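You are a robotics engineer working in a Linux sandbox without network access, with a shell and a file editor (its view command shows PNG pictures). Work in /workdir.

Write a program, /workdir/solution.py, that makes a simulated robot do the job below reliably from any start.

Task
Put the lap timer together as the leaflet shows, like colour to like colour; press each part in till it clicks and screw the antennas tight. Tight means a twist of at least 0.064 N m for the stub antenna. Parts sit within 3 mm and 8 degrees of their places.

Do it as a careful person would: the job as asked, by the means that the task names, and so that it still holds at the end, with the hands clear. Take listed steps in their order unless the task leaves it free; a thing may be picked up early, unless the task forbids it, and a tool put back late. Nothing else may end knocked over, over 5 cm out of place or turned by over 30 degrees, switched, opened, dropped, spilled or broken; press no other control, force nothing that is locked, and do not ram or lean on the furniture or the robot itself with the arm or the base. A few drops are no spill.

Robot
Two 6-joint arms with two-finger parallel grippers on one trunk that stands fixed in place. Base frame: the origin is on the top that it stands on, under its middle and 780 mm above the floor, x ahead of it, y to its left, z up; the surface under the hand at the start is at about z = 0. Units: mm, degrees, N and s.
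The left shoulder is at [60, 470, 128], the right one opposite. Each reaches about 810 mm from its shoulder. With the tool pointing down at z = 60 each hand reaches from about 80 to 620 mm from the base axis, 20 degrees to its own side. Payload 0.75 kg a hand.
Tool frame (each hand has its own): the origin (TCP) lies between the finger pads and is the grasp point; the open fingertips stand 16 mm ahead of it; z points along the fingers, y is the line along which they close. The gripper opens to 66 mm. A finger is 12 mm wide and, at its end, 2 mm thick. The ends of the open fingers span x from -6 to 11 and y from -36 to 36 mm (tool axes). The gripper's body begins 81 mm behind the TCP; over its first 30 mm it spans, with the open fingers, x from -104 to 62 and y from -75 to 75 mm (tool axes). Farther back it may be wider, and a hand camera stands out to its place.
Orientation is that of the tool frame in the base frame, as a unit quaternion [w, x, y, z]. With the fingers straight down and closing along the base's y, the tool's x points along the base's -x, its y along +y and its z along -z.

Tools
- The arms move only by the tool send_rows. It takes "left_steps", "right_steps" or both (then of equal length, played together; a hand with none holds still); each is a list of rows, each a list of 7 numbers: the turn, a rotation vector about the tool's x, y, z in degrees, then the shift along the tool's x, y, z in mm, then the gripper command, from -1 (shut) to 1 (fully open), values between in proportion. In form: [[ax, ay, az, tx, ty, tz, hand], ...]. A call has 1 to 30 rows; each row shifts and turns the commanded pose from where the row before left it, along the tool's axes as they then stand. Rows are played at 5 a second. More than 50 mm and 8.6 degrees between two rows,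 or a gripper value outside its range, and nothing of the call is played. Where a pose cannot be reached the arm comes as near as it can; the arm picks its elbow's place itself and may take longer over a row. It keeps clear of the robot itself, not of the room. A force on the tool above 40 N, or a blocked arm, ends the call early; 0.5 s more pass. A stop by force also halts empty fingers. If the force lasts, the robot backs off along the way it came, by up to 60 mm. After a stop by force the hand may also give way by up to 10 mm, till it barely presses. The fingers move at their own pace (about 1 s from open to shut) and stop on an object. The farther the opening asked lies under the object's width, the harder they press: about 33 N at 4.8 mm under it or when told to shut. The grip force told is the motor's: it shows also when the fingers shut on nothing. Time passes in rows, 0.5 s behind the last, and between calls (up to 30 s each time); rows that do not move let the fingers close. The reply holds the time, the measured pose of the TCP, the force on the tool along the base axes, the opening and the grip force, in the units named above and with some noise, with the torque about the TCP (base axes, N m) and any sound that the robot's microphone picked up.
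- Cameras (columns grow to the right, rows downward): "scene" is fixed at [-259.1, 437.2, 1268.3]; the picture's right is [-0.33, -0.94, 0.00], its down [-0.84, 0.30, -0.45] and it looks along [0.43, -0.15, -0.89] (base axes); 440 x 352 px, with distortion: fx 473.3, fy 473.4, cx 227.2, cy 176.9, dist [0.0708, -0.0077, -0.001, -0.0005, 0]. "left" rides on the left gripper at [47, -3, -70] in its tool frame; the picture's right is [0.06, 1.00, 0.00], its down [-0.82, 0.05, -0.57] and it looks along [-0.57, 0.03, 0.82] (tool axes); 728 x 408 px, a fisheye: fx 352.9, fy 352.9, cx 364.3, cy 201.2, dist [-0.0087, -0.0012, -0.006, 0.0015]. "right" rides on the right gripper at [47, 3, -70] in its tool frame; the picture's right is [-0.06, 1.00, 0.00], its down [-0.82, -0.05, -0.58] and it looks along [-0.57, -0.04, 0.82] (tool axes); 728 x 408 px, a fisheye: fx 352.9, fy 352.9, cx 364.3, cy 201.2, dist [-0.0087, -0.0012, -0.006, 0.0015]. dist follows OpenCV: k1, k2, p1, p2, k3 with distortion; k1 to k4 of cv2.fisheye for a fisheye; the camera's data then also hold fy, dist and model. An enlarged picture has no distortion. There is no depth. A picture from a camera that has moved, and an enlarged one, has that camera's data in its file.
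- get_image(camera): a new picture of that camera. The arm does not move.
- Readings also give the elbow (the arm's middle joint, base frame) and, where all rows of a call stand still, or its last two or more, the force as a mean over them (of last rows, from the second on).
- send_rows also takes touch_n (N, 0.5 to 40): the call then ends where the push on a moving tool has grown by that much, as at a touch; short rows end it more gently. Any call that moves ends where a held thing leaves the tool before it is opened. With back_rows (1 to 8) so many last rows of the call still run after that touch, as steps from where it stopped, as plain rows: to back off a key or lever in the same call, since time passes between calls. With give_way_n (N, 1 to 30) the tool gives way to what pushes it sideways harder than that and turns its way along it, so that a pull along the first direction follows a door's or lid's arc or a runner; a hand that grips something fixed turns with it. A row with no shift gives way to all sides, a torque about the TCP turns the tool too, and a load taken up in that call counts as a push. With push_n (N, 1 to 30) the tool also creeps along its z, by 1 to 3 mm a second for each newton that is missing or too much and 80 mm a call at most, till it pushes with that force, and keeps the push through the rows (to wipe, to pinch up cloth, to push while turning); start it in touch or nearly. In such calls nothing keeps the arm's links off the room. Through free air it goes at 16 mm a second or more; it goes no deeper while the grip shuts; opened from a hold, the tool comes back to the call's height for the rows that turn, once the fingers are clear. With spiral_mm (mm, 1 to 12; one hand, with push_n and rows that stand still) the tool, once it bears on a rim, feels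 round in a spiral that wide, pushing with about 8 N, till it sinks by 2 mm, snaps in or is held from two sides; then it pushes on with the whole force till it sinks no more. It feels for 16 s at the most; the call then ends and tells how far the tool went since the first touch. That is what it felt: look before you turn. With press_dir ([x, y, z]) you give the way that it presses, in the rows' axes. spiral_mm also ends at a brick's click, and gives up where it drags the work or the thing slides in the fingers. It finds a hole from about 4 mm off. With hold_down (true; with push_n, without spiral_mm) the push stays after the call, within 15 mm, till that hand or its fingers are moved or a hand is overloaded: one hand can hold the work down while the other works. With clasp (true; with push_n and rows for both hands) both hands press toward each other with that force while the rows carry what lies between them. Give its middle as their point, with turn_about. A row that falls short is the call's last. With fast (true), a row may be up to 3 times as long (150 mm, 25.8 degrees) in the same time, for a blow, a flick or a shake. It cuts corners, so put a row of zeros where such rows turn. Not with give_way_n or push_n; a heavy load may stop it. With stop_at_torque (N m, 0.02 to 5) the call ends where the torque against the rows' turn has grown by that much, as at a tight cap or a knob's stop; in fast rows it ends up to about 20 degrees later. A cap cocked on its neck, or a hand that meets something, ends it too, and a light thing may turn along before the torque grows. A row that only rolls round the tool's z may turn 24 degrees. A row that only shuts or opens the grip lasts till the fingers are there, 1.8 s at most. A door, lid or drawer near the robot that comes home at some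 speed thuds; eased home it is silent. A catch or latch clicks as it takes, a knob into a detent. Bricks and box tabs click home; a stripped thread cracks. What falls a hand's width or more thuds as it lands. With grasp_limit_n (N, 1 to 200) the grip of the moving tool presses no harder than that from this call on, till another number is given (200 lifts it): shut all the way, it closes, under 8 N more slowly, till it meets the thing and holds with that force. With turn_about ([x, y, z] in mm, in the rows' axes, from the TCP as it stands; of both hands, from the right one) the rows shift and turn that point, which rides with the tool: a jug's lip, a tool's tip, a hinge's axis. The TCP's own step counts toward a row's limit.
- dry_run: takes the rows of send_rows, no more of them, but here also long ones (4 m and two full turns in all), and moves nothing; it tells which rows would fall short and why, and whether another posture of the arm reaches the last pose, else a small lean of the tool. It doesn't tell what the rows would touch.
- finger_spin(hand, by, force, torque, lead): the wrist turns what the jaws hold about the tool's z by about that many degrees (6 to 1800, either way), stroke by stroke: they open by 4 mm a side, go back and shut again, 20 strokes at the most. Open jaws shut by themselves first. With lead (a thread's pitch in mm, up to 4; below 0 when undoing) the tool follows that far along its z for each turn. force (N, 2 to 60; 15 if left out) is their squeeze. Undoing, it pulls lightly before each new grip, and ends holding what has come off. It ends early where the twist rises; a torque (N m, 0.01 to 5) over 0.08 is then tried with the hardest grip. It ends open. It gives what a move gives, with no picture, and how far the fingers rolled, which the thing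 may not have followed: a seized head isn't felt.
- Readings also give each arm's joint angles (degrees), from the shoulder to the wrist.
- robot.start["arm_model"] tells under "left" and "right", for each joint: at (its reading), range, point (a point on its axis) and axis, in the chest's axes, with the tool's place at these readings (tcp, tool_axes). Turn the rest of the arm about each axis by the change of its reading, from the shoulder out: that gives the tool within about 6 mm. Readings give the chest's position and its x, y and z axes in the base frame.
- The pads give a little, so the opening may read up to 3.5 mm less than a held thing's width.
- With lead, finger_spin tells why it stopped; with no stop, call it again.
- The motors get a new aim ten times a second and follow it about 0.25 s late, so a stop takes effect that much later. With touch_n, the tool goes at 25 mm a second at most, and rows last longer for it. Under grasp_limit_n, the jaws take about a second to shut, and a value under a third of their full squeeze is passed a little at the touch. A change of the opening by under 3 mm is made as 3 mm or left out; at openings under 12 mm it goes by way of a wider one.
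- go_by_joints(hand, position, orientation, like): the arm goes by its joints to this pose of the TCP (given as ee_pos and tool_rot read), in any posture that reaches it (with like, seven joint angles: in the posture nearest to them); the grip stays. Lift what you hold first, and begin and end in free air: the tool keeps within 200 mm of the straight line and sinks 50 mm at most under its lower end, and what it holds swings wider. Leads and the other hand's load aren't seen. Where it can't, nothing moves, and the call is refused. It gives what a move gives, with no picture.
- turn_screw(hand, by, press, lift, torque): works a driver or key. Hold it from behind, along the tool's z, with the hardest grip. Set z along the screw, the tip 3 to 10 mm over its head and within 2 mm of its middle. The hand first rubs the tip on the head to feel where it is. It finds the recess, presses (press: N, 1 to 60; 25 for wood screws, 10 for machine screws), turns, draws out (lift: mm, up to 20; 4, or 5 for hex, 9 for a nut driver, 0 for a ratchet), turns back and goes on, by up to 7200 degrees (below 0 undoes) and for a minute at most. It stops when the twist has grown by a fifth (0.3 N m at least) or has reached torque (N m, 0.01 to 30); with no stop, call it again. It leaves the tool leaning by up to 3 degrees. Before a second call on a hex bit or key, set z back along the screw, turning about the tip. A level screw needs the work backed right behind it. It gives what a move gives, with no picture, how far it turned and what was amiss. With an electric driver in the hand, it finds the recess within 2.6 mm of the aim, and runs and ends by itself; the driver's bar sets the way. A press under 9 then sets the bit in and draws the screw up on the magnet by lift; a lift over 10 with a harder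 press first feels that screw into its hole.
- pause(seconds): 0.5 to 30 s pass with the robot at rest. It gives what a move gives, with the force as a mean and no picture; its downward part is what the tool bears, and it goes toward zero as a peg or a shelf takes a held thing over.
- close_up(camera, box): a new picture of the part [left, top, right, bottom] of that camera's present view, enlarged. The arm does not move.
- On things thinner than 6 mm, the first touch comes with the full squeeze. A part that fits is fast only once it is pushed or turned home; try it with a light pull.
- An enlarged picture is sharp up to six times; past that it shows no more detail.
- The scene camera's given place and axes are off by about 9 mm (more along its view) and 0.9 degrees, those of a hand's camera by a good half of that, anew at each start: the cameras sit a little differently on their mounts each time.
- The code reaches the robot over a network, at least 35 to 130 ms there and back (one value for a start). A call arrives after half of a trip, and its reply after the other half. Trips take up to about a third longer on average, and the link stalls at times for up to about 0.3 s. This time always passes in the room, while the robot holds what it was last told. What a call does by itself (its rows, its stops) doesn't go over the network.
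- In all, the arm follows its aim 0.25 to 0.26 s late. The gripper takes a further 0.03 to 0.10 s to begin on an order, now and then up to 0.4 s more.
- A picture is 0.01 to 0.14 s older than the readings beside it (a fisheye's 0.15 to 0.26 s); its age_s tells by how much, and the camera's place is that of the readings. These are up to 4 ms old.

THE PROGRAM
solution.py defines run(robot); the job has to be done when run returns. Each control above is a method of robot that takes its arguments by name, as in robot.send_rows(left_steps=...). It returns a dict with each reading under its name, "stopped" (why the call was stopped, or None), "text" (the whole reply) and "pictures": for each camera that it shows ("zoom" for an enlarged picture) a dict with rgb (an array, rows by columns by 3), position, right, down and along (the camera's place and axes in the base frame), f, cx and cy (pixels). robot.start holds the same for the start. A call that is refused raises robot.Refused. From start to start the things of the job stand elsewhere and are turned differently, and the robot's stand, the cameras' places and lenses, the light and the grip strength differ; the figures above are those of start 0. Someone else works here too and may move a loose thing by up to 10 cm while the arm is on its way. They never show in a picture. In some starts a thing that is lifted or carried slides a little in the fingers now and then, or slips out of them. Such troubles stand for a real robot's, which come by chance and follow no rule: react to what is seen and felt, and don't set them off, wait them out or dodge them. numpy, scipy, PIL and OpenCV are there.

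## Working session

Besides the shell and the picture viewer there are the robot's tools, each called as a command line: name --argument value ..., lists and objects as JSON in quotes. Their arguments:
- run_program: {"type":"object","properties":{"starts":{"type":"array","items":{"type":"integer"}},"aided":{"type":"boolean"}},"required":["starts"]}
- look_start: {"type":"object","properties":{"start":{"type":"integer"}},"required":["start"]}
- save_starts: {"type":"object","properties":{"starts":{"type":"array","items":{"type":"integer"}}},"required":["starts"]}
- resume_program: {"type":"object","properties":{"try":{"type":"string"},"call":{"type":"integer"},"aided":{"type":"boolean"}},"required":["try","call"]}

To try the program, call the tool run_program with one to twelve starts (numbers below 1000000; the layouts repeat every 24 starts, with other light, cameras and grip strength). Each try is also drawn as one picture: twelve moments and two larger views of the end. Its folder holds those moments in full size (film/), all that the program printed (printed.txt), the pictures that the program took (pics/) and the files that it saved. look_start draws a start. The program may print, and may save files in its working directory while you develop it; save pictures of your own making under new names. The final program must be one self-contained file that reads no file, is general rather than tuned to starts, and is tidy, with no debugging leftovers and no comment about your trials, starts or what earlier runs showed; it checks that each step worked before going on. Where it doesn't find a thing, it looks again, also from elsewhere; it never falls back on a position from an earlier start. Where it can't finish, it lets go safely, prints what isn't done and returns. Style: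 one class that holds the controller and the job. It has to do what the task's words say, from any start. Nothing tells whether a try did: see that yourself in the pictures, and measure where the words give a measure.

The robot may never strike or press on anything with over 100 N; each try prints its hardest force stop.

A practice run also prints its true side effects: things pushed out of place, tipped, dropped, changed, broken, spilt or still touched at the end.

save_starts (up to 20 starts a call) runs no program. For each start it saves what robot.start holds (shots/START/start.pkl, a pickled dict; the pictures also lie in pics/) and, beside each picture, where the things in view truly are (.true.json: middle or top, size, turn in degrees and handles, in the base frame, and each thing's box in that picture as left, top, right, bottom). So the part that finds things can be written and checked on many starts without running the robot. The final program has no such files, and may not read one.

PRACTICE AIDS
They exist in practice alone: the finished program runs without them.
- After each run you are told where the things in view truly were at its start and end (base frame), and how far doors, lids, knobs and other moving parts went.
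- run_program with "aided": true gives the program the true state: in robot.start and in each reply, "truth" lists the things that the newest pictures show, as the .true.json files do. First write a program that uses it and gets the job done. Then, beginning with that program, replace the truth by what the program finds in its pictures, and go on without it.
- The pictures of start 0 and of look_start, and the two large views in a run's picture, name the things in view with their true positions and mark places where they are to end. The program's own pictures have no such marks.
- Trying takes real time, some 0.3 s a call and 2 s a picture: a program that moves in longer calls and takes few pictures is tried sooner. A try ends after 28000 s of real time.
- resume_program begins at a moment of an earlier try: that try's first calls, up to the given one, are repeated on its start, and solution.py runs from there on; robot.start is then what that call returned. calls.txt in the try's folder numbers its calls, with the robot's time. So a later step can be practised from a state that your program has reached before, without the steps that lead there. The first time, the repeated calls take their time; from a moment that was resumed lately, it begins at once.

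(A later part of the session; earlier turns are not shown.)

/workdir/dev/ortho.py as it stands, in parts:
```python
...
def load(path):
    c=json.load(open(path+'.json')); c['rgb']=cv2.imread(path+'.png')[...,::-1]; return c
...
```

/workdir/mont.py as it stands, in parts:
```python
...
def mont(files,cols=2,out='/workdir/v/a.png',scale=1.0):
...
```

```bash
cd /workdir && ls -la . dev runs && cat dev/vis.py
```

```text
.:
total 56
drwxr-xr-x  8 agent agent  4096 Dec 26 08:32 .
drwxr-xr-x 22 root  root   4096 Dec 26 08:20 ..
drwxr-xr-x  2 agent agent  4096 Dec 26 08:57 dev
-rw-r--r--  1 agent agent   794 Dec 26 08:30 mont.py
drwxr-xr-x  2 agent agent  4096 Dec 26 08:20 pics
drwxr-xr-x 10 agent agent  4096 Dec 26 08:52 runs
drwxr-xr-x 26 agent agent  4096 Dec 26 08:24 shots
-rw-r--r--  1 agent agent 16339 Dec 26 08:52 solution.py
drwxr-xr-x  3 agent agent  4096 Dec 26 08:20 start0
-rw-r--r--  1 agent agent  1122 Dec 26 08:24 t_list.py
drwxr-xr-x  2 agent agent  4096 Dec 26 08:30 v

dev:
total 68
drwxr-xr-x 2 agent agent  4096 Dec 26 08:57 .
drwxr-xr-x 8 agent agent  4096 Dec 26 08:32 ..
-rw-r--r-- 1 agent agent   807 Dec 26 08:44 ana1.py
-rw-r--r-- 1 agent agent  1046 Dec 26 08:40 arm.py
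-rw-r--r-- 1 agent agent  3211 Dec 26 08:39 base_cal.pkl
-rw-r--r-- 1 agent agent  3279 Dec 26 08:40 base_cal2.pkl
-rw-r--r-- 1 agent agent  2773 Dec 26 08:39 cal.py
-rw-r--r-- 1 agent agent  2996 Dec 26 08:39 cal_base.py
-rw-r--r-- 1 agent agent  1250 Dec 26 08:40 cal_base2.py
-rw-r--r-- 1 agent agent  2296 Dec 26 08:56 cal_fing.py
-rw-r--r-- 1 agent agent  2535 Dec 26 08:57 cal_fing2.py
-rw-r--r-- 1 agent agent  3852 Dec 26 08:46 ctl0.py
-rw-r--r-- 1 agent agent  1012 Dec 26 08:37 ortho.py
-rw-r--r-- 1 agent agent 11826 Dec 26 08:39 vis.py
-rw-r--r-- 1 agent agent  2277 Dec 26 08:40 x_head.py

runs:
total 40
drwxr-xr-x 10 agent agent 4096 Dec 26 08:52 .
drwxr-xr-x  8 agent agent 4096 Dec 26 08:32 ..
drwxr-xr-x  3 agent agent 4096 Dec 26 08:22 002_start1
drwxr-xr-x  4 agent agent 4096 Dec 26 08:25 004_start16
drwxr-xr-x  4 agent agent 4096 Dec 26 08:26 005_start2
drwxr-xr-x  4 agent agent 4096 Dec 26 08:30 006_start3
drwxr-xr-x  4 agent agent 4096 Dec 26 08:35 007_start3
drwxr-xr-x  4 agent agent 4096 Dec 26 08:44 008_start7
drwxr-xr-x  4 agent agent 4096 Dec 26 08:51 009_start21
drwxr-xr-x  4 agent agent 4096 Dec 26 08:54 010_start21
import itertools
from types import SimpleNamespace

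import cv2
import numpy as np
from scipy.spatial import ConvexHull
from scipy.spatial.transform import Rotation

COLOURS = dict(red=(165, 40, 38), yellow=(195, 155, 35), green=(50, 130, 60), blue=(42, 72, 150),
               white=(190, 185, 180), grey=(105, 105, 106), board=(36, 48, 38), black=(30, 28, 27),
               hole=(22, 20, 18), gold=(165, 125, 50), wood=(140, 116, 88), rack=(122, 94, 58),
               silver=(165, 152, 138), pcb=(36, 92, 54), purple=(112, 55, 150), orange=(175, 72, 28),
               cream=(160, 152, 142))
OPPONENT = np.array([[0.35, 0.35, 0.35], [0.71, -0.71, 0.0], [0.41, 0.41, -0.82]], np.float32)


def frame(position=(0, 0, 0), turn=(0, 0, 0)):
    """A 4 x 4 pose from a position and a rotation vector in degrees or a rotation matrix."""
    pose = np.eye(4)
    turn = np.asarray(turn, float)
    pose[:3, :3] = turn if turn.ndim == 2 else Rotation.from_rotvec(turn, degrees=True).as_matrix()
    pose[:3, 3] = position
    return pose


def twist(pose):
    """Position and rotation vector (degrees) of a pose, as six numbers."""
    return np.r_[pose[:3, 3], Rotation.from_matrix(pose[:3, :3]).as_rotvec(degrees=True)]


def apply(pose, points):
    return np.asarray(points, float) @ pose[:3, :3].T + pose[:3, 3]


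def unit(vectors):
    return vectors / (np.linalg.norm(vectors, axis=-1, keepdims=True) + 1e-12)


inv = np.linalg.inv


def block(x, y, size_x, size_y, bottom, top, corner=0.0, bevel=0.0):
    """Corner points of an upright box with rounded corners and a bevelled top."""
    angles = np.radians([0, 30, 60, 90] if corner > 2 else [0, 90] if corner else [45])
    levels = [(bottom, 0), (top - bevel, 0), (top, bevel)] if bevel else [(bottom, 0), (top, 0)]
    return np.array([(x + i * (size_x / 2 - corner - inset + corner * np.cos(a)),
                      y + j * (size_y / 2 - corner - inset + corner * np.sin(a)), z)
                     for z, inset in levels for i in (-1, 1) for j in (-1, 1) for a in angles])


def lathe(x, y, profile, sides=24):
    """Points of an upright round body, from (radius, height) pairs."""
    angles = np.arange(sides) * 2 * np.pi / sides
    return np.array([(x + r * np.cos(a), y + r * np.sin(a), z) for r, z in profile for a in angles])


def shape(solids):
    """Edges and planes of convex solids, each given as (points, colour, weight of its outline in a fit)."""
    ends, normals, owner, planes, first, count = [], [], [], [], [], 0
    for index, (points, _, _) in enumerate(solids):
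        hull = ConvexHull(points)
        faces = hull.equations
        for face, (corners, neighbours) in enumerate(zip(hull.simplices, hull.neighbors)):
            for k, other in enumerate(neighbours):
                if other > face and faces[face, :3] @ faces[other, :3] < 0.9999:
                    ends.append((count + corners[k - 1], count + corners[k - 2]))
                    normals.append((faces[face, :3], faces[other, :3]))
                    owner.append(index)
        first.append(len(planes))
        planes.extend(np.unique(faces.round(5), axis=0))
        count += len(points)
    return SimpleNamespace(points=np.vstack([s[0] for s in solids]), ends=np.array(ends), normals=np.array(normals),
                           owner=np.array(owner), planes=np.array(planes, np.float32), first=np.array(first),
                           colours=np.array([COLOURS[s[1]] for s in solids], float),
                           weights=np.array([s[2] for s in solids], float))


def cast(model, pose, rays):
    """Distance to the first solid along each camera ray, and which solid that is."""
    back = inv(pose)
    slope = (rays @ back[:3, :3].T).astype(np.float32) @ model.planes[:, :3].T
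    slope[np.abs(slope) < 1e-9] = 1e-9
    depth = -(model.planes[:, :3] @ back[:3, 3] + model.planes[:, 3]).astype(np.float32) / slope
    enter = np.maximum.reduceat(np.where(slope < 0, depth, -1e9), model.first, axis=1)
    leave = np.minimum.reduceat(np.where(slope > 0, depth, 1e9), model.first, axis=1)
    enter = np.where((enter < leave) & (enter > 0), enter, np.inf)
    return enter.min(1), enter.argmin(1)


def project(view, points):
    return points[..., :2] / np.maximum(points[..., 2:], 1.0) * view.f + view.centre


def rays_of(view, pixels):
    flat = (np.asarray(pixels, float) - view.centre) / view.f
    return unit(np.concatenate([flat, np.ones_like(flat[..., :1])], -1))


def make_view(picture):
    """An undistorted picture, ready for fitting."""
    rgb = np.ascontiguousarray(picture["rgb"])
    axes = Rotation.from_matrix(np.array([picture[k] for k in ("right", "down", "along")]).T).as_matrix()
    return SimpleNamespace(rgb=rgb, tones=cv2.GaussianBlur(rgb.astype(np.float32) @ OPPONENT.T, (0, 0), 0.8),
                           f=picture["f"], centre=np.array([picture["cx"], picture["cy"]]),
                           size=np.array(rgb.shape[1::-1]), told=frame(picture["position"], axes))


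def outline(view, model, pose, others, count=500):
    """Visible points of a model's outlines, with their direction and the change of colour across them."""
    eye = inv(pose)[:3, 3]
    a, b = model.points[model.ends[:, 0]], model.points[model.ends[:, 1]]
    facing = np.einsum("eki,ei->ek", model.normals, eye - a) > 0
    pa, pb = apply(pose, a), apply(pose, b)
    ua, ub = project(view, pa), project(view, pb)
    keep = (facing[:, 0] != facing[:, 1]) & (model.weights[model.owner] > 0) & (pa[:, 2] > 15) & (pb[:, 2] > 15)
    keep &= (np.maximum(ua, ub) > 0).all(1) & (np.minimum(ua, ub) < view.size).all(1)
    length = np.where(keep, np.minimum(np.linalg.norm(ub - ua, axis=1), 800), 0)
    total = np.cumsum(length)
    marks = np.arange(1.0, total[-1], max(3.0, total[-1] / (2 * count)))
    edge = np.searchsorted(total, marks)
    part = ((total[edge] - marks) / length[edge])[:, None]
    points = a[edge] * (1 - part) + b[edge] * part
    pixels = project(view, apply(pose, points))
    out = unit(ub - ua)[edge] @ np.array([[0, 1], [-1, 0]])
    towards = project(view, apply(pose, points + 0.1 * model.normals[edge].sum(1))) - pixels
    out *= np.sign((out * towards).sum(1))[:, None]
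    inside = ((pixels > 3) & (pixels < view.size - 4)).all(1)
    edge, part, points, pixels, out = (v[inside] for v in (edge, part, points, pixels, out))
    rays = rays_of(view, np.vstack([pixels - 1.2 * out, pixels + 2.0 * out]))
    depth, solid = cast(model, pose, rays)
    colour = np.where(np.isfinite(depth)[:, None], model.colours[solid], COLOURS["wood"])
    own = np.where(np.isfinite(depth), solid, -1)
    for other, other_pose in others:
        other_depth, other_solid = cast(other, other_pose, rays)
        nearer = other_depth < depth
        depth[nearer], colour[nearer], own[nearer] = other_depth[nearer], other.colours[other_solid[nearer]], -1
    n = len(edge)
    step = (colour[n:] - colour[:n]) @ OPPONENT.T
    seen = (own[:n] == model.owner[edge]) & (np.linalg.norm(step, axis=1) > 18)
    seen &= depth[n:] > np.linalg.norm(points - eye, axis=1) - 2.5
    return SimpleNamespace(points=points[seen], out=out[seen], step=step[seen], edge=edge[seen], part=part[seen],
                           solid=model.owner[edge][seen], weight=model.weights[model.owner[edge]][seen])


def sample(image, pixels):
    pixels = pixels.astype(np.float32)
    return cv2.remap(image, pixels[..., 0], pixels[..., 1], cv2.INTER_LINEAR, borderMode=cv2.BORDER_REPLICATE)


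def response(change, step):
    """How well changes of colour agree with the expected steps: about 1 for a full match."""
    size = np.linalg.norm(step, axis=1)[:, None]
    along = np.einsum("nki,ni->nk", change, step) / size
    aside = np.sqrt(np.maximum((change ** 2).sum(2) - along ** 2, 0))
    return (along - 0.5 * aside) / (0.3 * size)


def match(view, marks, pixels, span):
    """For each outline point, the offset to the best edge within span pixels, and its strength."""
    offsets = np.arange(-span - 2, span + 3)
    profile = sample(view.tones, pixels[:, None] + offsets[:, None] * marks.out[:, None])
    strength = response(profile[:, 2:] - profile[:, :-2], marks.step)
    left, mid, right = strength[:, :-2], strength[:, 1:-1], strength[:, 2:]
    peaks = np.where((mid >= left) & (mid > right), np.clip(mid, 0, 1.5), 0)
    best = (np.sqrt(peaks) * np.exp(-0.5 * (offsets[2:-2] / span) ** 2)).argmax(1)
    rows = np.arange(len(best))
    left, mid, right, peak = (v[rows, best] for v in (left, mid, right, peaks))
    fine = np.clip(0.5 * (left - right) / np.minimum(left - 2 * mid + right, -1e-6), -0.5, 0.5)
    return offsets[2:-2][best] + fine, np.clip((peak - 0.15) / 0.35, 0, 1)


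def best_shift(view, marks, pixels, span):
    """The shift in the picture that lays an outline best on the picture's edges."""
    stride = max(1, len(pixels) // 200)
    pixels, out, step = pixels[::stride], marks.out[::stride], marks.step[::stride]
    pitch = max(2.0, span / 20)
    line = np.arange(-span, span + 1, pitch)
    shifts = np.stack(np.meshgrid(line, line), -1).reshape(-1, 2)
    soft = cv2.GaussianBlur(view.tones, (0, 0), 0.5 * pitch)
    spots = pixels[:, None] + shifts
    change = sample(soft, spots + pitch * out[:, None]) - sample(soft, spots - pitch * out[:, None])
    score = np.clip(response(change, step), 0, 1.5).mean(0)
    return shifts[(score * (1 - 0.1 * (shifts ** 2).sum(1) / span ** 2)).argmax()]


def slopes(view, pose, points):
    """Pixel motion of model points for a shift (mm) and a turn (degrees) in the model's own axes."""
    seen = apply(pose, points)
    lens = np.zeros((len(points), 2, 3))
    lens[:, 0, 0] = lens[:, 1, 1] = view.f / seen[:, 2]
    lens[:, :, 2] = -view.f * seen[:, :2] / seen[:, 2:] ** 2
    lens = lens @ pose[:3, :3]
    return np.concatenate([lens, np.radians(np.cross(points[:, None], lens))], 2)


def fit(view, model, guess, spread, others=(), search=0, spans=(12, 8, 5, 3, 2, 2)):
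    """Fit a model's pose in the camera to the picture's edges.

    spread is the covariance of the guess, or its six standard deviations, in the model's own axes;
    search is how many pixels the guess may be off. The result's score is the matched share of the outline.
    """
    spread = np.asarray(spread, float)
    prior = inv(spread if spread.ndim == 2 else np.diag(spread ** 2))
    result = SimpleNamespace(pose=guess, score=0.0, count=0, info=prior, marks=None)
    pose = guess
    for turn, span in enumerate(((search,) if search else ()) + tuple(spans)):
        if turn < 3 or turn == len(spans) - 2:
            marks = outline(view, model, pose, others)
        if len(marks.points) < 12:
            return result
        pixels = project(view, apply(pose, marks.points))
        if search and turn == 0:
            offset = marks.out @ best_shift(view, marks, pixels, span)
            strength, span = np.ones(len(offset)), 1e3
        else:
            offset, strength = match(view, marks, pixels, span)
        goal = (pixels * marks.out).sum(1) + offset
        for _ in range(3):
            miss = goal - (project(view, apply(pose, marks.points)) * marks.out).sum(1)
            rows = np.einsum("ni,nij->nj", marks.out, slopes(view, pose, marks.points))
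            noise = 1.5 + 0.5 * min(span, 12)
            weight = marks.weight * strength / (1 + (miss / (0.3 * span)) ** 2) / noise ** 2
            info = rows.T @ (rows * weight[:, None]) + prior
            change = np.linalg.solve(info, rows.T @ (weight * miss) - prior @ twist(inv(guess) @ pose))
            pose = pose @ frame(change[:3], change[3:])
    marks.good = strength * (np.abs(miss) < 1.5)
    marks.miss = miss
    return SimpleNamespace(pose=pose, score=np.average(marks.good, weights=marks.weight), count=len(miss),
                           info=info, marks=marks)
```

```bash
cd /workdir && cat dev/ctl0.py dev/cal.py dev/cal_base.py dev/cal_fing.py dev/arm.py mont.py
```

```text
JOINTS = [0, 1, 3, 4, 5, 6]
DOWN = np.diag([-1.0, 1.0, -1.0, 1.0])
def gap(goal, pose):
    return np.r_[goal[:3, 3] - pose[:3, 3], twist(goal @ inv(pose))[3:]]
KNOWN=('time','left_mean','hardest','stops so','left_ee','left_tool','left_force','left_torque','left_width','left_grip','left_joint ','left_elbow','right','chest','left joints allow')
def extra(r): return [l for l in r['text'].split('\n') if not l.startswith(KNOWN)]
import pickle
np.set_printoptions(precision=2,suppress=True,linewidth=170)
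class C:
    def __init__(self, robot):
        self.robot=robot; self.reply=robot.start; self.arm=robot.start['arm_model']['left']
        self.slack=np.zeros(6); self.band=np.array([0.2,0.45,0.4,0.22,0.3,0.3]); self.grip=1.0; self.log=[]
    def read(self,h='left'):
        r=self.reply; q=r[h+'_tool_rot']; return frame(r[h+'_ee_pos'],Rotation.from_quat(q[1:]+q[:1]).as_matrix())
    def jacobian(self):
        q=self.reply['left_joint angles']; am=self.arm
        T=frame(self.reply['chest position']); cols=[]; tcp=self.read()[:3,3]
        for j in JOINTS:
            a=np.array(am['axis'][j]); p=np.array(am['point'][j]); w=T[:3,:3]@a
            cols.append(np.r_[np.radians(np.cross(w,tcp-apply(T,p))),w])
            T=T@frame(p)@frame(turn=a*(q[j]-am['at'][j]))@frame(-p)
        return np.array(cols).T
    def rows(self,pose,change,step):
        n=int(max(1,np.ceil(np.linalg.norm(change[:3])/step),np.ceil(np.linalg.norm(change[3:])/8.4)))
        R=pose[:3,:3]; turn=R.T@change[3:]/n; rows=[]
        for i in range(n):
            rows.append([float(v) for v in np.r_[turn,R.T@change[:3]/n,self.grip]]); R=R@frame(turn=turn)[:3,:3]
        return rows
    def send(self,rows,**kw):
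        self.reply=self.robot.send_rows(left_steps=rows,**kw)
        if extra(self.reply): print('   !',extra(self.reply))
    def move(self,goal,step=40,hold=0,**kw):
        change=gap(goal,self.read())
        self.send(self.rows(self.read(),change,step)+[[0]*6+[self.grip]]*hold,**kw)
        self.slack=np.clip(self.slack+np.linalg.solve(self.jacobian(),change),-self.band,self.band)
    def settle(self,goal,tol=0.25,rtol=0.4,n=8,hold=0,mode=0):
        out=[]
        for _ in range(n):
            miss=gap(goal,self.read()); out.append('%.2f/%.2f'%(np.linalg.norm(miss[:3]),np.linalg.norm(miss[3:])))
            if np.linalg.norm(miss[:3])<tol and np.linalg.norm(miss[3:])<rtol: break
            J=self.jacobian(); before=self.read()
            if np.linalg.norm(miss[3:])<rtol and mode==1:
                want=np.r_[np.linalg.solve(J[:3,:3],miss[:3]),0,0,0]
            else: want=np.linalg.solve(J,miss)
            lever=np.maximum(np.linalg.norm(J[:3],axis=0),0.6)
            way=np.sign(want)*(np.abs(want)*lever>0.4*tol)
            order=np.abs(way)*(want+way*self.band-self.slack)
            self.send(self.rows(before,J@order,10)+[[0]*6+[self.grip]]*hold)
            moved=np.linalg.solve(J,gap(self.read(),before))
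            self.log.append((want,order,moved,self.slack.copy(),self.band.copy()))
            slack=self.slack+order-moved
            rev=(way*self.slack<-0.5*self.band)
            self.band=np.where(rev,np.clip(self.band+0.3*(way*slack-self.band),0.08,1.2),self.band)
            self.slack=np.where(way*moved>0.08,way*self.band,np.clip(slack,-self.band,self.band))
        print('settle',mode,hold,' '.join(out),self.band)
    def pic(self,name,box=None,cam='left'):
        r=self.robot.get_image(camera=cam) if box is None else self.robot.close_up(camera=cam,box=box)
        p=list(r['pictures'].values())[0]
        self.pics.append((name,p,r.get('truth'),{k:v for k,v in self.reply.items() if k!='pictures'}))
        cv2.imwrite(name+'.png',p['rgb'][...,::-1])
        return p
    pics=[]
    def save(s): pickle.dump(dict(log=s.pics,settle=s.log,start=s.robot.start),open('log.pkl','wb'))
import sys,pickle
sys.path.insert(0,'/workdir/dev'); sys.path.insert(0,'/workdir')
from vis import *
np.set_printoptions(precision=2,suppress=True,linewidth=170)
def draw(view,model,pose,others=(),im=None,res=None):
    im=view.rgb[...,::-1].copy() if im is None else im
    m=res.marks if res is not None and res.marks is not None else outline(view,model,pose,others)
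    px=project(view,apply(pose,m.points))
    for i,p in enumerate(px):
        c=(255,255,0) if not hasattr(m,'good') else (0,255,0) if m.good[i]>0.5 else (255,0,255)
        cv2.circle(im,(int(round(p[0]*8)),int(round(p[1]*8))),7,c,-1,cv2.LINE_AA,3)
    return im
def tool_of(r,h='left'):
    q=r[h+'_tool_rot']; return frame(r[h+'_ee_pos'],Rotation.from_quat([q[1],q[2],q[3],q[0]]).as_matrix())
def bundle(views,poses,others,solids_fn,dims,free,spans=(6,4,3,2,2,2),sig=None,pose_sig=None):
    """views[i], poses[i] (cam<-obj), others[i] list of (model,pose). refine dims[free] and poses"""
    dims=dict(dims); d0=dict(dims); poses=list(poses); p0=list(poses); K=len(free)
    for span in spans:
        model=shape(solids_fn(dims)); dV=[]
        for k in free:
            d=dict(dims); d[k]+=0.01
            dV.append((np.vstack([s[0] for s in solids_fn(d)])-model.points)/0.01)
        dV=np.array(dV)
        N=K+6*len(views); H=np.zeros((N,N)); g=np.zeros(N); ms=[]
        for i,(v,p) in enumerate(zip(views,poses)):
            m=outline(v,model,p,others[i],900)
            px=project(v,apply(p,m.points)); off,st=match(v,m,px,span)
            rows=np.einsum('ni,nij->nj',m.out,slopes(v,p,m.points))
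            e=model.ends[m.edge]
            dX=dV[:,e[:,0]]*(1-m.part)+dV[:,e[:,1]]*m.part
            J=np.zeros((len(px),N)); J[:,:K]=np.einsum('ni,kni->nk',rows[:,:3],dX); J[:,K+6*i:K+6*i+6]=rows
            w=m.weight*st/(1+(off/(0.3*span))**2)/4
            H+=J.T@(J*w[:,None]); g+=J.T@(w*off); ms.append(np.mean(st*(abs(off)<1)))
            ps=np.array([20,20,20,5,5,5.]) if pose_sig is None else np.array(pose_sig,float)
            sl=slice(K+6*i,K+6*i+6); H[sl,sl]+=np.diag(1/ps**2); g[sl]-=twist(inv(p0[i])@p)/ps**2
        for j,k in enumerate(free):
            H[j,j]+=1/2.**2; g[j]-=(dims[k]-d0[k])/2.**2
        x=np.linalg.solve(H,g)
        for j,k in enumerate(free): dims[k]+=x[j]
        for i in range(len(views)): poses[i]=poses[i]@frame(x[K+6*i:K+6*i+3],x[K+6*i+3:K+6*i+6])
    sd=np.sqrt(np.diag(inv(H)))
    print(', '.join('%s=%.2f(%.2f)'%(k,dims[k],sd[j]) for j,k in enumerate(free))); print('match',np.array(ms))
    return dims,poses
def finger_solids(w):
    S=[]
    for s in(-1,1):
        S.append((np.array([(x,s*(w/2+y),z) for x,y,z in [(6,0,16),(-6,0,16),(6,2,16),(-6,2,16),(18,0,-45),(-18,0,-45),(18,22,-45),(-18,22,-45)]]),'black',1))
    return S
from cal import *
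from mont import mont
D=dict(sx=18.5,sp=38,sw=25,sd=9.5,st=18,hw=19,hd=3.6,bz=8,px=-14.5,py=28,pw=59,pd=9.5,pt=18,ph0=1.5,ph1=37.5,ph2=41,ph3=54.5,phd=3.6,
  rx=-15,ry=-50,rr=10,rh=4.3,rt=18,cx=-51,cy1=39,cy2=-39,ro=34.5,rth=3,rw=26,rtop=30,fz=10,po=15.3,mo=-13,sl=10,sw2=1.6,
  ax=60,ap=44,lt=25,lx0=44,lx1=75,lw=172,nut=5.2,nt=27,ar=3,at=36,bx0=-75,bt=6,wx0=-71,wx1=34,ww=164,wt=14,wth=2.5,bev=0.4,lb=1.0)
def base_solids(d):
    d=SimpleNamespace(**d); S=[]
    S.append((block((d.bx0+d.lx1)/2,0,d.lx1-d.bx0,d.lw,0,d.bt,5,d.lb),'grey',0.3))
    S.append((block((d.lx0+d.lx1)/2,0,d.lx1-d.lx0,d.lw,d.bt,d.lt,5,d.lb),'grey',0.5))
    S.append((block((d.wx0+d.wx1)/2,0,d.wx1-d.wx0-1,d.ww-1,d.bt,d.bz),'board',0))
    for x in(d.wx0+d.wth/2,d.wx1-d.wth/2): S.append((block(x,0,d.wth,d.ww,d.bt,d.wt),'grey',0.0))
    for s in(-1,1): S.append((block((d.wx0+d.wx1)/2,s*(d.ww-d.wth)/2,d.wx1-d.wx0,d.wth,d.bt,d.wt),'grey',0.0))
    for i,c in enumerate(['red','yellow','green','blue']):
        y=(1.5-i)*d.sp
        S.append((block(d.sx,y,d.sd,d.sw,d.bz,d.st,d.bev,d.bev),c,1)); S.append((block(d.sx,y,d.hd,d.hw,d.st-.02,d.st+.02),'hole',1))
        y=(1.5-i)*d.ap
        S.append((lathe(d.ax,y,[(d.nut,d.lt),(d.nut,d.nt)],12),'gold',0.5)); S.append((lathe(d.ax,y,[(d.ar,d.nt),(d.ar,d.at-1),(d.ar-1,d.at)],12),'gold',1))
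    S.append((block(d.px,d.py,d.pd,d.pw,d.bz,d.pt,d.bev,d.bev),'white',1))
    for a,b in((d.ph0,d.ph1),(d.ph2,d.ph3)): S.append((block(d.px,(a+b)/2,d.phd,b-a,d.pt-.02,d.pt+.02),'hole',1))
    S.append((lathe(d.rx,d.ry,[(d.rr,d.bz),(d.rr,d.rt)]),'white',1)); S.append((lathe(d.rx,d.ry,[(d.rh,d.rt-.02),(d.rh,d.rt+.02)]),'hole',1))
    for y in(d.cy1,d.cy2):
        S.append((block(d.cx,y,d.rw,2*d.ro+d.rth,d.bz,d.fz),'black',0))
        S.append((block(d.cx,y-d.ro,d.rw,d.rth,d.fz,d.rtop,d.bev,d.bev),'red',1)); S.append((block(d.cx,y+d.ro,d.rw,d.rth,d.fz,d.rtop),'black',0))
        for yy,a,b in((y-d.po,d.sw2,d.sl-1.5),(y-d.po,d.sl-1.5,d.sw2),(y-d.mo,d.sw2,d.sl)): S.append((block(d.cx,yy,a,b,d.fz,d.fz+.05),'white',1))
    return S
if __name__=='__main__':
    L=[l for l in pickle.load(open('/workdir/runs/007_start3/log.pkl','rb'))['log'] if l[0][0]=='b']
    M=shape(base_solids(D)); V=[];P=[];O=[];ims=[]
    F=shape(finger_solids(66))
    for n,p,_,r in L:
        v=make_view(p); g=inv(v.told)@frame((297,290,0)); o=[(F,inv(v.told)@tool_of(r))]
        import time;t=time.time()
        f=fit(v,M,g,[20,20,20,5,5,5],o,search=70)
        print(n,round(f.score,2),f.count,twist(frame((297,290,0))@inv(f.pose)@inv(v.told))[3:],round(time.time()-t,2))
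        V.append(v);P.append(f.pose);O.append(o)
    free=[k for k in D if k not in('lw','bev','lb','bt','wx0','wx1','ww','wt','wth','lx1','lx0')]
    D2,P=bundle(V,P,O,base_solids,D,free,spans=(8,6,6,4,4,3,3,2,2,2))
    M=shape(base_solids(D2))
    for v,p,o in zip(V,P,O): ims.append(draw(v,M,p,o))
    mont([ims[1],ims[5]],2,scale=1.2)
    pickle.dump((D2,P),open('/workdir/dev/base_cal.pkl','wb'))
from arm import *
from mont import mont
FD=dict(xa=4.5,xb=-6,t=1.3,y0=-0.1,xc=14,xd=-8,yi=1.2,yo=17)
def fingers(d,w):
    d=SimpleNamespace(**d); S=[]
    for s in(-1,1):
        S.append((np.array([(x,s*(w/2+y),z) for x,y,z in [(d.xa,d.y0,16),(d.xb,d.y0,16),(d.xa,d.t,16),(d.xb,d.t,16),(d.xc,d.yi,-20),(d.xd,d.yi,-20),(d.xc,d.yo,-20),(d.xd,d.yo,-20)]]),'black',1))
    return S
if __name__=='__main__':
    d=pickle.load(open('/workdir/runs/007_start3/log.pkl','rb'))
    L21=[l for l in pickle.load(open('/workdir/runs/009_start21/log.pkl','rb'))['log'] if l[0][0]=='f'][:5]
    dims=dict(FD)
    for name,LL,free in (('s21',L21,['xa','t','y0','yi','xc','yo']),('s3',[l for l in d['log'] if l[0] in('b0','b1','h1','r8','r7','e0')],['t'])):
        VV=[make_view(l[1]) for l in LL]; nominal=inv(tool_of(LL[0][3]))@VV[0].told; print(nominal[:3,3])
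        pose=fit(VV[0],shape(fingers(dims,LL[0][3]['left_width'])),inv(nominal),[4,4,4,.4,.4,.4],search=40).pose
        for span in (15,10,6,4,3,2,2):
            K=len(free); H=np.zeros((K+6,K+6)); g=np.zeros(K+6); sc=[]
            for v,l in zip(VV,LL):
                w=l[3]['left_width']; M=shape(fingers(dims,w))
                dV=np.array([(np.vstack([s[0] for s in fingers({**dims,k:dims[k]+.01},w)])-M.points)/.01 for k in free])
                m=outline(v,M,pose,[]); px=project(v,apply(pose,m.points)); off,st=match(v,m,px,span); st=st*(m.points[:,2]>-15)
                rows=np.einsum('ni,nij->nj',m.out,slopes(v,pose,m.points)); e=M.ends[m.edge]
                J=np.c_[np.einsum('ni,kni->nk',rows[:,:3],dV[:,e[:,0]]*(1-m.part)+dV[:,e[:,1]]*m.part),rows]
                ww=st/(1+(off/(.3*span))**2); H+=J.T@(J*ww[:,None]); g+=J.T@(ww*off); sc.append(np.sum(st*(abs(off)<1))/np.sum(m.points[:,2]>-15))
            ps=np.array([4,4,4,.3,.3,.3]); H[K:,K:]+=np.diag(1/ps**2); g[K:]-=twist(nominal@pose)/ps**2; H[:K,:K]+=np.eye(K)*0.5
            x=np.linalg.solve(H,g); pose=pose@frame(x[K:K+3],x[K+3:])
            for j,k in enumerate(free): dims[k]+=x[j]
        print(name,{k:round(float(v),2) for k,v in dims.items()},np.array(sc),'mount err in tool',twist(inv(pose)@inv(nominal)), np.sqrt(np.diag(inv(H))))
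        if name=='s21': mont([draw(VV[k],shape(fingers(dims,LL[k][3]['left_width'])),pose)[230:600] for k in (1,3)],2)
from cal import *
IDX=[0,1,3,4,5,6]
def chain(am,q):
    """tool pose and 6x6 jacobian (mm, deg per deg) in the base frame"""
    T=frame((0,0,128)); axes=[];pts=[]
    for j in IDX:
        a=np.array(am['axis'][j]); p=np.array(am['point'][j]); axes.append(T[:3,:3]@a); pts.append(apply(T,p))
        T=T@frame(p)@frame(turn=a*(q[j]-am['at'][j]))@frame(-p)
    T=T@frame(am['tcp'],Rotation.from_matrix(np.array(am['tool_axes']).T).as_matrix())
    J=np.array([np.r_[np.radians(np.cross(a,T[:3,3]-p)),a] for a,p in zip(axes,pts)]).T
    return T,J
def diff(A,B): return np.r_[A[:3,3]-B[:3,3],twist(A@inv(B))[3:]]
if __name__=='__main__':
    d=pickle.load(open('/workdir/runs/007_start3/log.pkl','rb')); am=d['start']['arm_model']['left']
    print(am)
    prev=d['start']; cmd=tool_of(prev)
    for p,R,r in d['moves']:
        q=np.array(r['left_joint angles']); T,J=chain(am,q); M=tool_of(r)
        print('fk',diff(T,M)[:3],'dq',(q-np.array(prev['left_joint angles']))[IDX].round(0),'eq',np.linalg.solve(J,diff(frame(p,R),M)))
        prev=r
import sys,cv2,numpy as np
def mont(files,cols=2,out='/workdir/v/a.png',scale=1.0):
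    ims=[cv2.imread(f) if isinstance(f,str) else f for f in files]
    H=max(i.shape[0] for i in ims); W=max(i.shape[1] for i in ims)
    o=[]
    for f,i in zip(files,ims):
        c=np.zeros((H,W,3),np.uint8); c[:i.shape[0],:i.shape[1]]=i
        if isinstance(f,str): cv2.putText(c,f.split('/')[-1][:-4],(4,14),0,0.5,(0,255,255),1)
        o.append(c)
    while len(o)%cols: o.append(np.zeros_like(o[0]))
    m=np.vstack([np.hstack(o[k:k+cols]) for k in range(0,len(o),cols)])
    if scale!=1: m=cv2.resize(m,None,fx=scale,fy=scale,interpolation=cv2.INTER_AREA if scale<1 else cv2.INTER_CUBIC)
    cv2.imwrite(out,m)
if __name__=='__main__':
    mont(sys.argv[3:],int(sys.argv[1]),scale=float(sys.argv[2]))
```

View /workdir/start0/pics/000_scene.png

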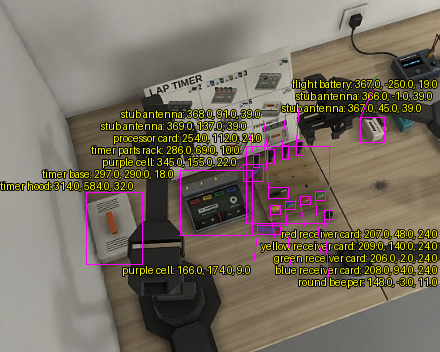

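```bash
cd /workdir && ls runs/007_start3 && python3 mont.py 3 0.62 runs/007_start3/r0.png runs/007_start3/r2.png runs/007_start3/r4.png runs/007_start3/r6.png runs/007_start3/r7.png runs/007_start3/b1.png; cat shots/3/pics/000_scene.true.json | head -c 3000; python3 -c "
import pickle;d=pickle.load(open('dev/base_cal2.pkl','rb'));print({k:round(float(v),2) for k,v in d[0].items()})"; cat dev/cal_base2.py
```

```text
b0.png
b1.png
b10.png
b11.png
b2.png
b3.png
b4.png
b5.png
b6.png
b7.png
b8.png
b9.png
c0.png
calls.txt
e0.png
film
film.png
h0.png
h1.png
h2.png
log.pkl
pics
printed.txt
r0.png
r1.png
r2.png
r3.png
r4.png
r5.png
r6.png
r7.png
r8.png
solution.py
{"time_s": 0.0, "things": [{"name": "red receiver card", "centre": [193.0, 42.0, 24.0], "size": [26.0, 9.0, 39.0], "yaw": -90.0, "tilt": 0, "foot_top_z": [5.0, 44.0], "box": [254, 260, 269, 281]}, {"name": "yellow receiver card", "centre": [193.0, 134.0, 24.0], "size": [26.0, 9.0, 39.0], "yaw": -90.0, "tilt": 0, "foot_top_z": [5.0, 44.0], "box": [219, 232, 232, 252]}, {"name": "green receiver card", "centre": [193.0, -4.0, 24.0], "size": [26.0, 9.0, 39.0], "yaw": -90.0, "tilt": 0, "foot_top_z": [5.0, 44.0], "box": [274, 276, 289, 298]}, {"name": "blue receiver card", "centre": [193.0, 88.0, 24.0], "size": [26.0, 9.0, 39.0], "yaw": -90.0, "tilt": 0, "foot_top_z": [5.0, 44.0], "box": [236, 245, 249, 267]}, {"name": "processor card", "centre": [238.0, 107.0, 24.0], "size": [58.0, 9.0, 38.0], "yaw": -90.0, "tilt": 0, "foot_top_z": [5.0, 43.0], "box": [243, 224, 266, 253]}, {"name": "round beeper", "centre": [173.0, 225.0, 11.0], "size": [22.0, 22.0, 22.0], "yaw": -142.0, "tilt": 0, "foot_top_z": [0.0, 22.0], "box": [181, 221, 193, 234]}, {"name": "purple cell", "centre": [436.0, 25.0, 9.0], "size": [65.0, 18.0, 18.0], "yaw":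 46.0, "tilt": 0, "foot_top_z": [0.0, 18.0], "box": [348, 207, 363, 236]}, {"name": "purple cell", "centre": [149.0, 311.0, 9.0], "size": [65.0, 18.0, 18.0], "yaw": -76.0, "tilt": 0, "foot_top_z": [0.0, 18.0], "box": [137, 203, 167, 223]}, {"name": "timer hood", "centre": [327.0, 485.0, 32.0], "size": [172.0, 114.0, 64.0], "yaw": -167.0, "tilt": 0, "foot_top_z": [0.0, 64.0], "box": [130, 111, 213, 173]}, {"name": "stub antenna", "centre": [353.0, 134.0, 39.0], "size": [16.0, 16.0, 70.0], "yaw": -90.0, "tilt": 0, "foot_top_z": [4.0, 74.0], "box": [283, 185, 292, 213]}, {"name": "stub antenna", "centre": [353.0, 88.0, 39.0], "size": [16.0, 16.0, 70.0], "yaw": -90.0, "tilt": 0, "foot_top_z": [4.0, 74.0], "box": [300, 196, 310, 225]}, {"name": "stub antenna", "centre": [353.0, 42.0, 39.0], "size": [16.0, 16.0, 70.0], "yaw": -90.0, "tilt": 0, "foot_top_z": [4.0, 74.0], "box": [318, 208, 329, 237]}, {"name": "stub antenna", "centre": [353.0, -4.0, 39.0], "size": [16.0, 16.0, 70.0], "yaw": -90.0, "tilt": 0, "foot_top_z": [4.0, 74.0], "box": [337, 220, 350, 251]}, {"name": "timer parts rack", "centre": [272.0, 65.0, 10.0], "size": [190.0, 203.0, 19.0], "yaw": -90.0, "tilt": 0, "foot_top_z": [0.0, 19.0], "box": [208, 201, 359, 315]}, {"name": "timer base", "centre": [297.0, 290.0, 18.0], "size": [172.0, 150.0, 36.0], "yaw": -90.0, "tilt": 0, "foot_top_z": [0.0, 36.0], "box": [164, 152, 266, 225]}, {"name": "flight battery", "centre": [367.0, -250.0, 19.0], "size": [36.0, 76.0, 38.0], "yaw": -90.0, "tilt": 0, "foot_top_z": [0.0, 38.0]}]}{'sx': 18.38, 'sp': 38.0, 'sw': 24.53, 'sd': 10.09, 'st': 20.32, 'hw': 18.54, 'hd': 3.48, 'bz': 12.92, 'px': -14.59, 'py': 27.02, 'pw': 58.64, 'pd': 10.13, 'pt': 20.38, 'ph0': 0.74, 'ph1': 37.25, 'ph2': 40.73, 'ph3': 53.22, 'phd': 3.45, 'rx': -13.61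, 'ry': -50.95, 'rr': 10.04, 'rh': 4.35, 'rt': 19.26, 'cx': -51.47, 'cy1': 39.0, 'cy2': -39.04, 'ro': 34.49, 'rth': 2.77, 'rw': 24.8, 'rtop': 28.64, 'fz': 14.54, 'po': 13.85, 'mo': -14.07, 'sl': 9.97, 'sw2': 1.78, 'ax': 62.45, 'ap': 43.98, 'lt': 26.79, 'lx0': 44.0, 'lx1': 74.8, 'lw': 172.08, 'nut': 4.67, 'nt': 28.45, 'ar': 3.0, 'at': 36.0, 'bx0': -73.81, 'bt': 10.0, 'wx0': -71.0, 'wx1': 34.0, 'ww': 164.0, 'wt': 18.0, 'wth': 2.5, 'bev': 0.4, 'lb': 0.85, 'z0': 2.79}
from cal_base import *
D2,P=pickle.load(open('base_cal.pkl','rb'))
L=[l for l in pickle.load(open('/workdir/runs/007_start3/log.pkl','rb'))['log'] if l[0][0]=='b']
F=shape(finger_solids(66)); V=[make_view(l[1]) for l in L]; O=[[(F,inv(v.told)@tool_of(l[3]))] for v,l in zip(V,L)]
dz=36-D2['at']
for k in 'st bz pt rt rtop fz lt nt at'.split(): D2[k]+=dz
D2['bt']=10; D2['wt']=18; D2['cy1']=39;D2['cy2']=-39;D2['ro']=34.5;D2['po']=14;D2['mo']=-14; D2['z0']=0
P=[p@frame((0,0,-dz)) for p in P]
def bs(d):
    S=base_solids(d); d=SimpleNamespace(**d)
    S[0]=(np.vstack([block((d.bx0+d.lx1)/2,0,d.lx1-d.bx0,d.lw,d.z0+1,d.bt,5,d.lb),block((d.bx0+d.lx1)/2,0,d.lx1-d.bx0-2,d.lw-2,d.z0,d.z0+1,4)]),'grey',0.3)
    return S
free=[k for k in D2 if k not in('bev','bt','wx0','wx1','ww','wt','wth','lx0','at','cy1','sp','sx')]
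D2['sp']=38
D3,P=bundle(V,P,O,bs,D2,free,spans=(6,6,4,4,3,3,2,2,2))
pickle.dump((D3,P),open('base_cal2.pkl','wb'))
for v,p,l in zip(V,P,L):
    C=frame((297,290,0))@inv(p); T=tool_of(l[3]); Tt=C@inv(v.told)@T
    print(l[0].ljust(4),np.array(l[3]['left_joint angles']),'dp',Tt[:3,3]-T[:3,3],'dR',twist(Tt@inv(T))[3:],'in tool',twist(inv(T)@Tt))
a=V[4].rgb[100:420,0:400,::-1]; b=V[6].rgb[70:390,328:728,::-1]
mont([a,b],2,scale=2.2)
```

View /workdir/v/a.png

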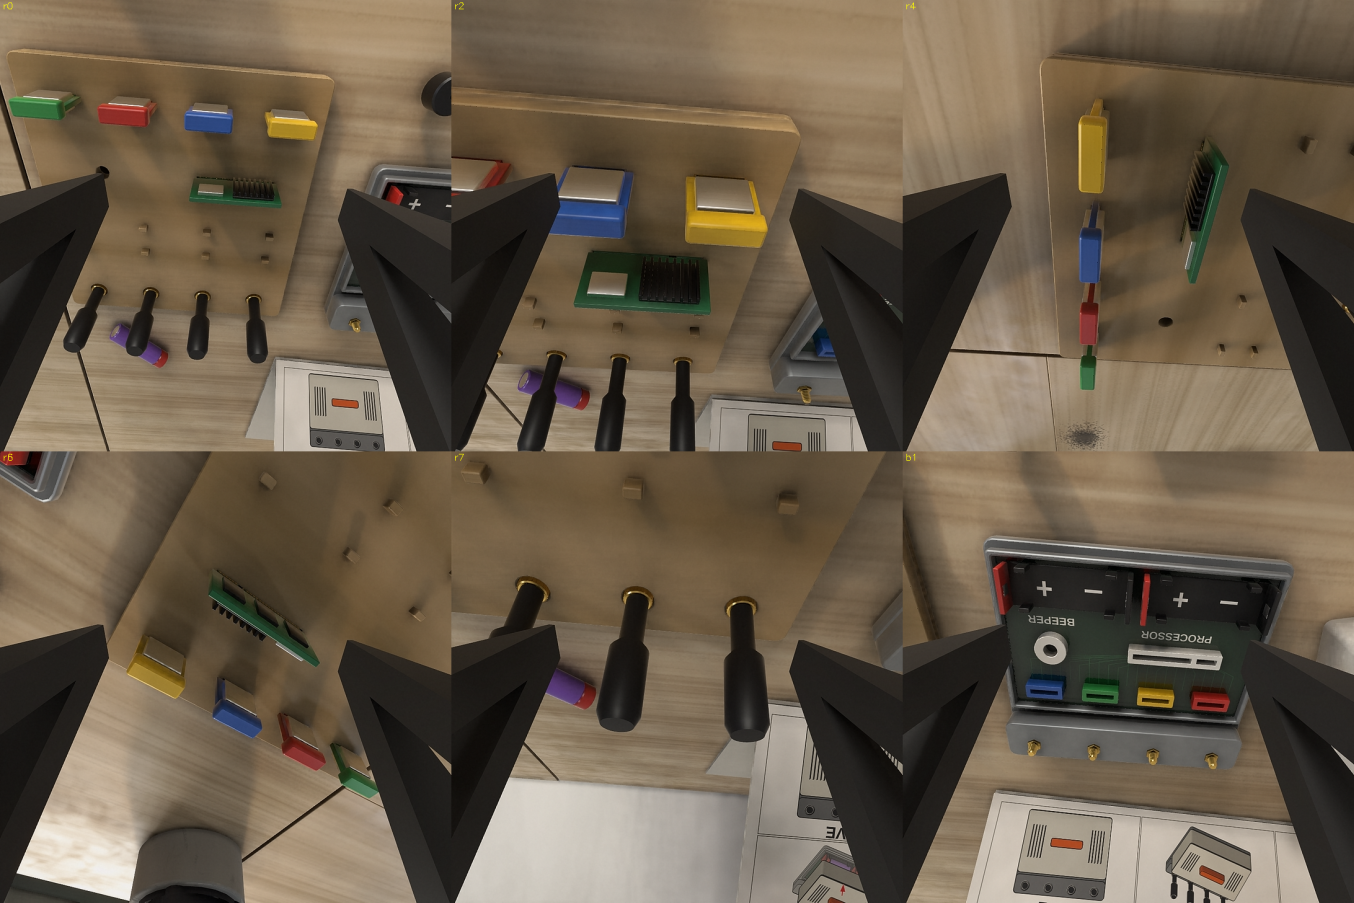

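```bash
cd /workdir && python3 -c "
import cv2
from mont import mont
R='runs/007_start3/'
g=lambda n,x,y,w,h,s:cv2.resize(cv2.imread(R+n+'.png')[y:y+h,x:x+w],None,fx=s,fy=s,interpolation=cv2.INTER_CUBIC)
mont([g('r2',150,240,380,290,1.7),g('r4',250,140,380,290,1.7),g('r6',180,170,380,290,1.7),g('r3',150,150,430,328,1.5)],2)
"; python3 mont.py 4 0.45 runs/007_start3/r1.png runs/007_start3/r3.png runs/007_start3/r5.png runs/007_start3/r8.png runs/007_start3/e0.png runs/007_start3/c0.png runs/007_start3/h0.png runs/007_start3/h1.png; cp v/a.png v/b.png; python3 -c "
import cv2
from mont import mont
R='runs/007_start3/'
g=lambda n,x,y,w,h,s:cv2.resize(cv2.imread(R+n+'.png')[y:y+h,x:x+w],None,fx=s,fy=s,interpolation=cv2.INTER_CUBIC)
mont([g('r2',150,240,380,290,1.7),g('r4',250,140,380,290,1.7),g('r6',180,170,380,290,1.7),g('r7',150,180,380,290,1.7)],2)
"
```

```text
(no output)
```

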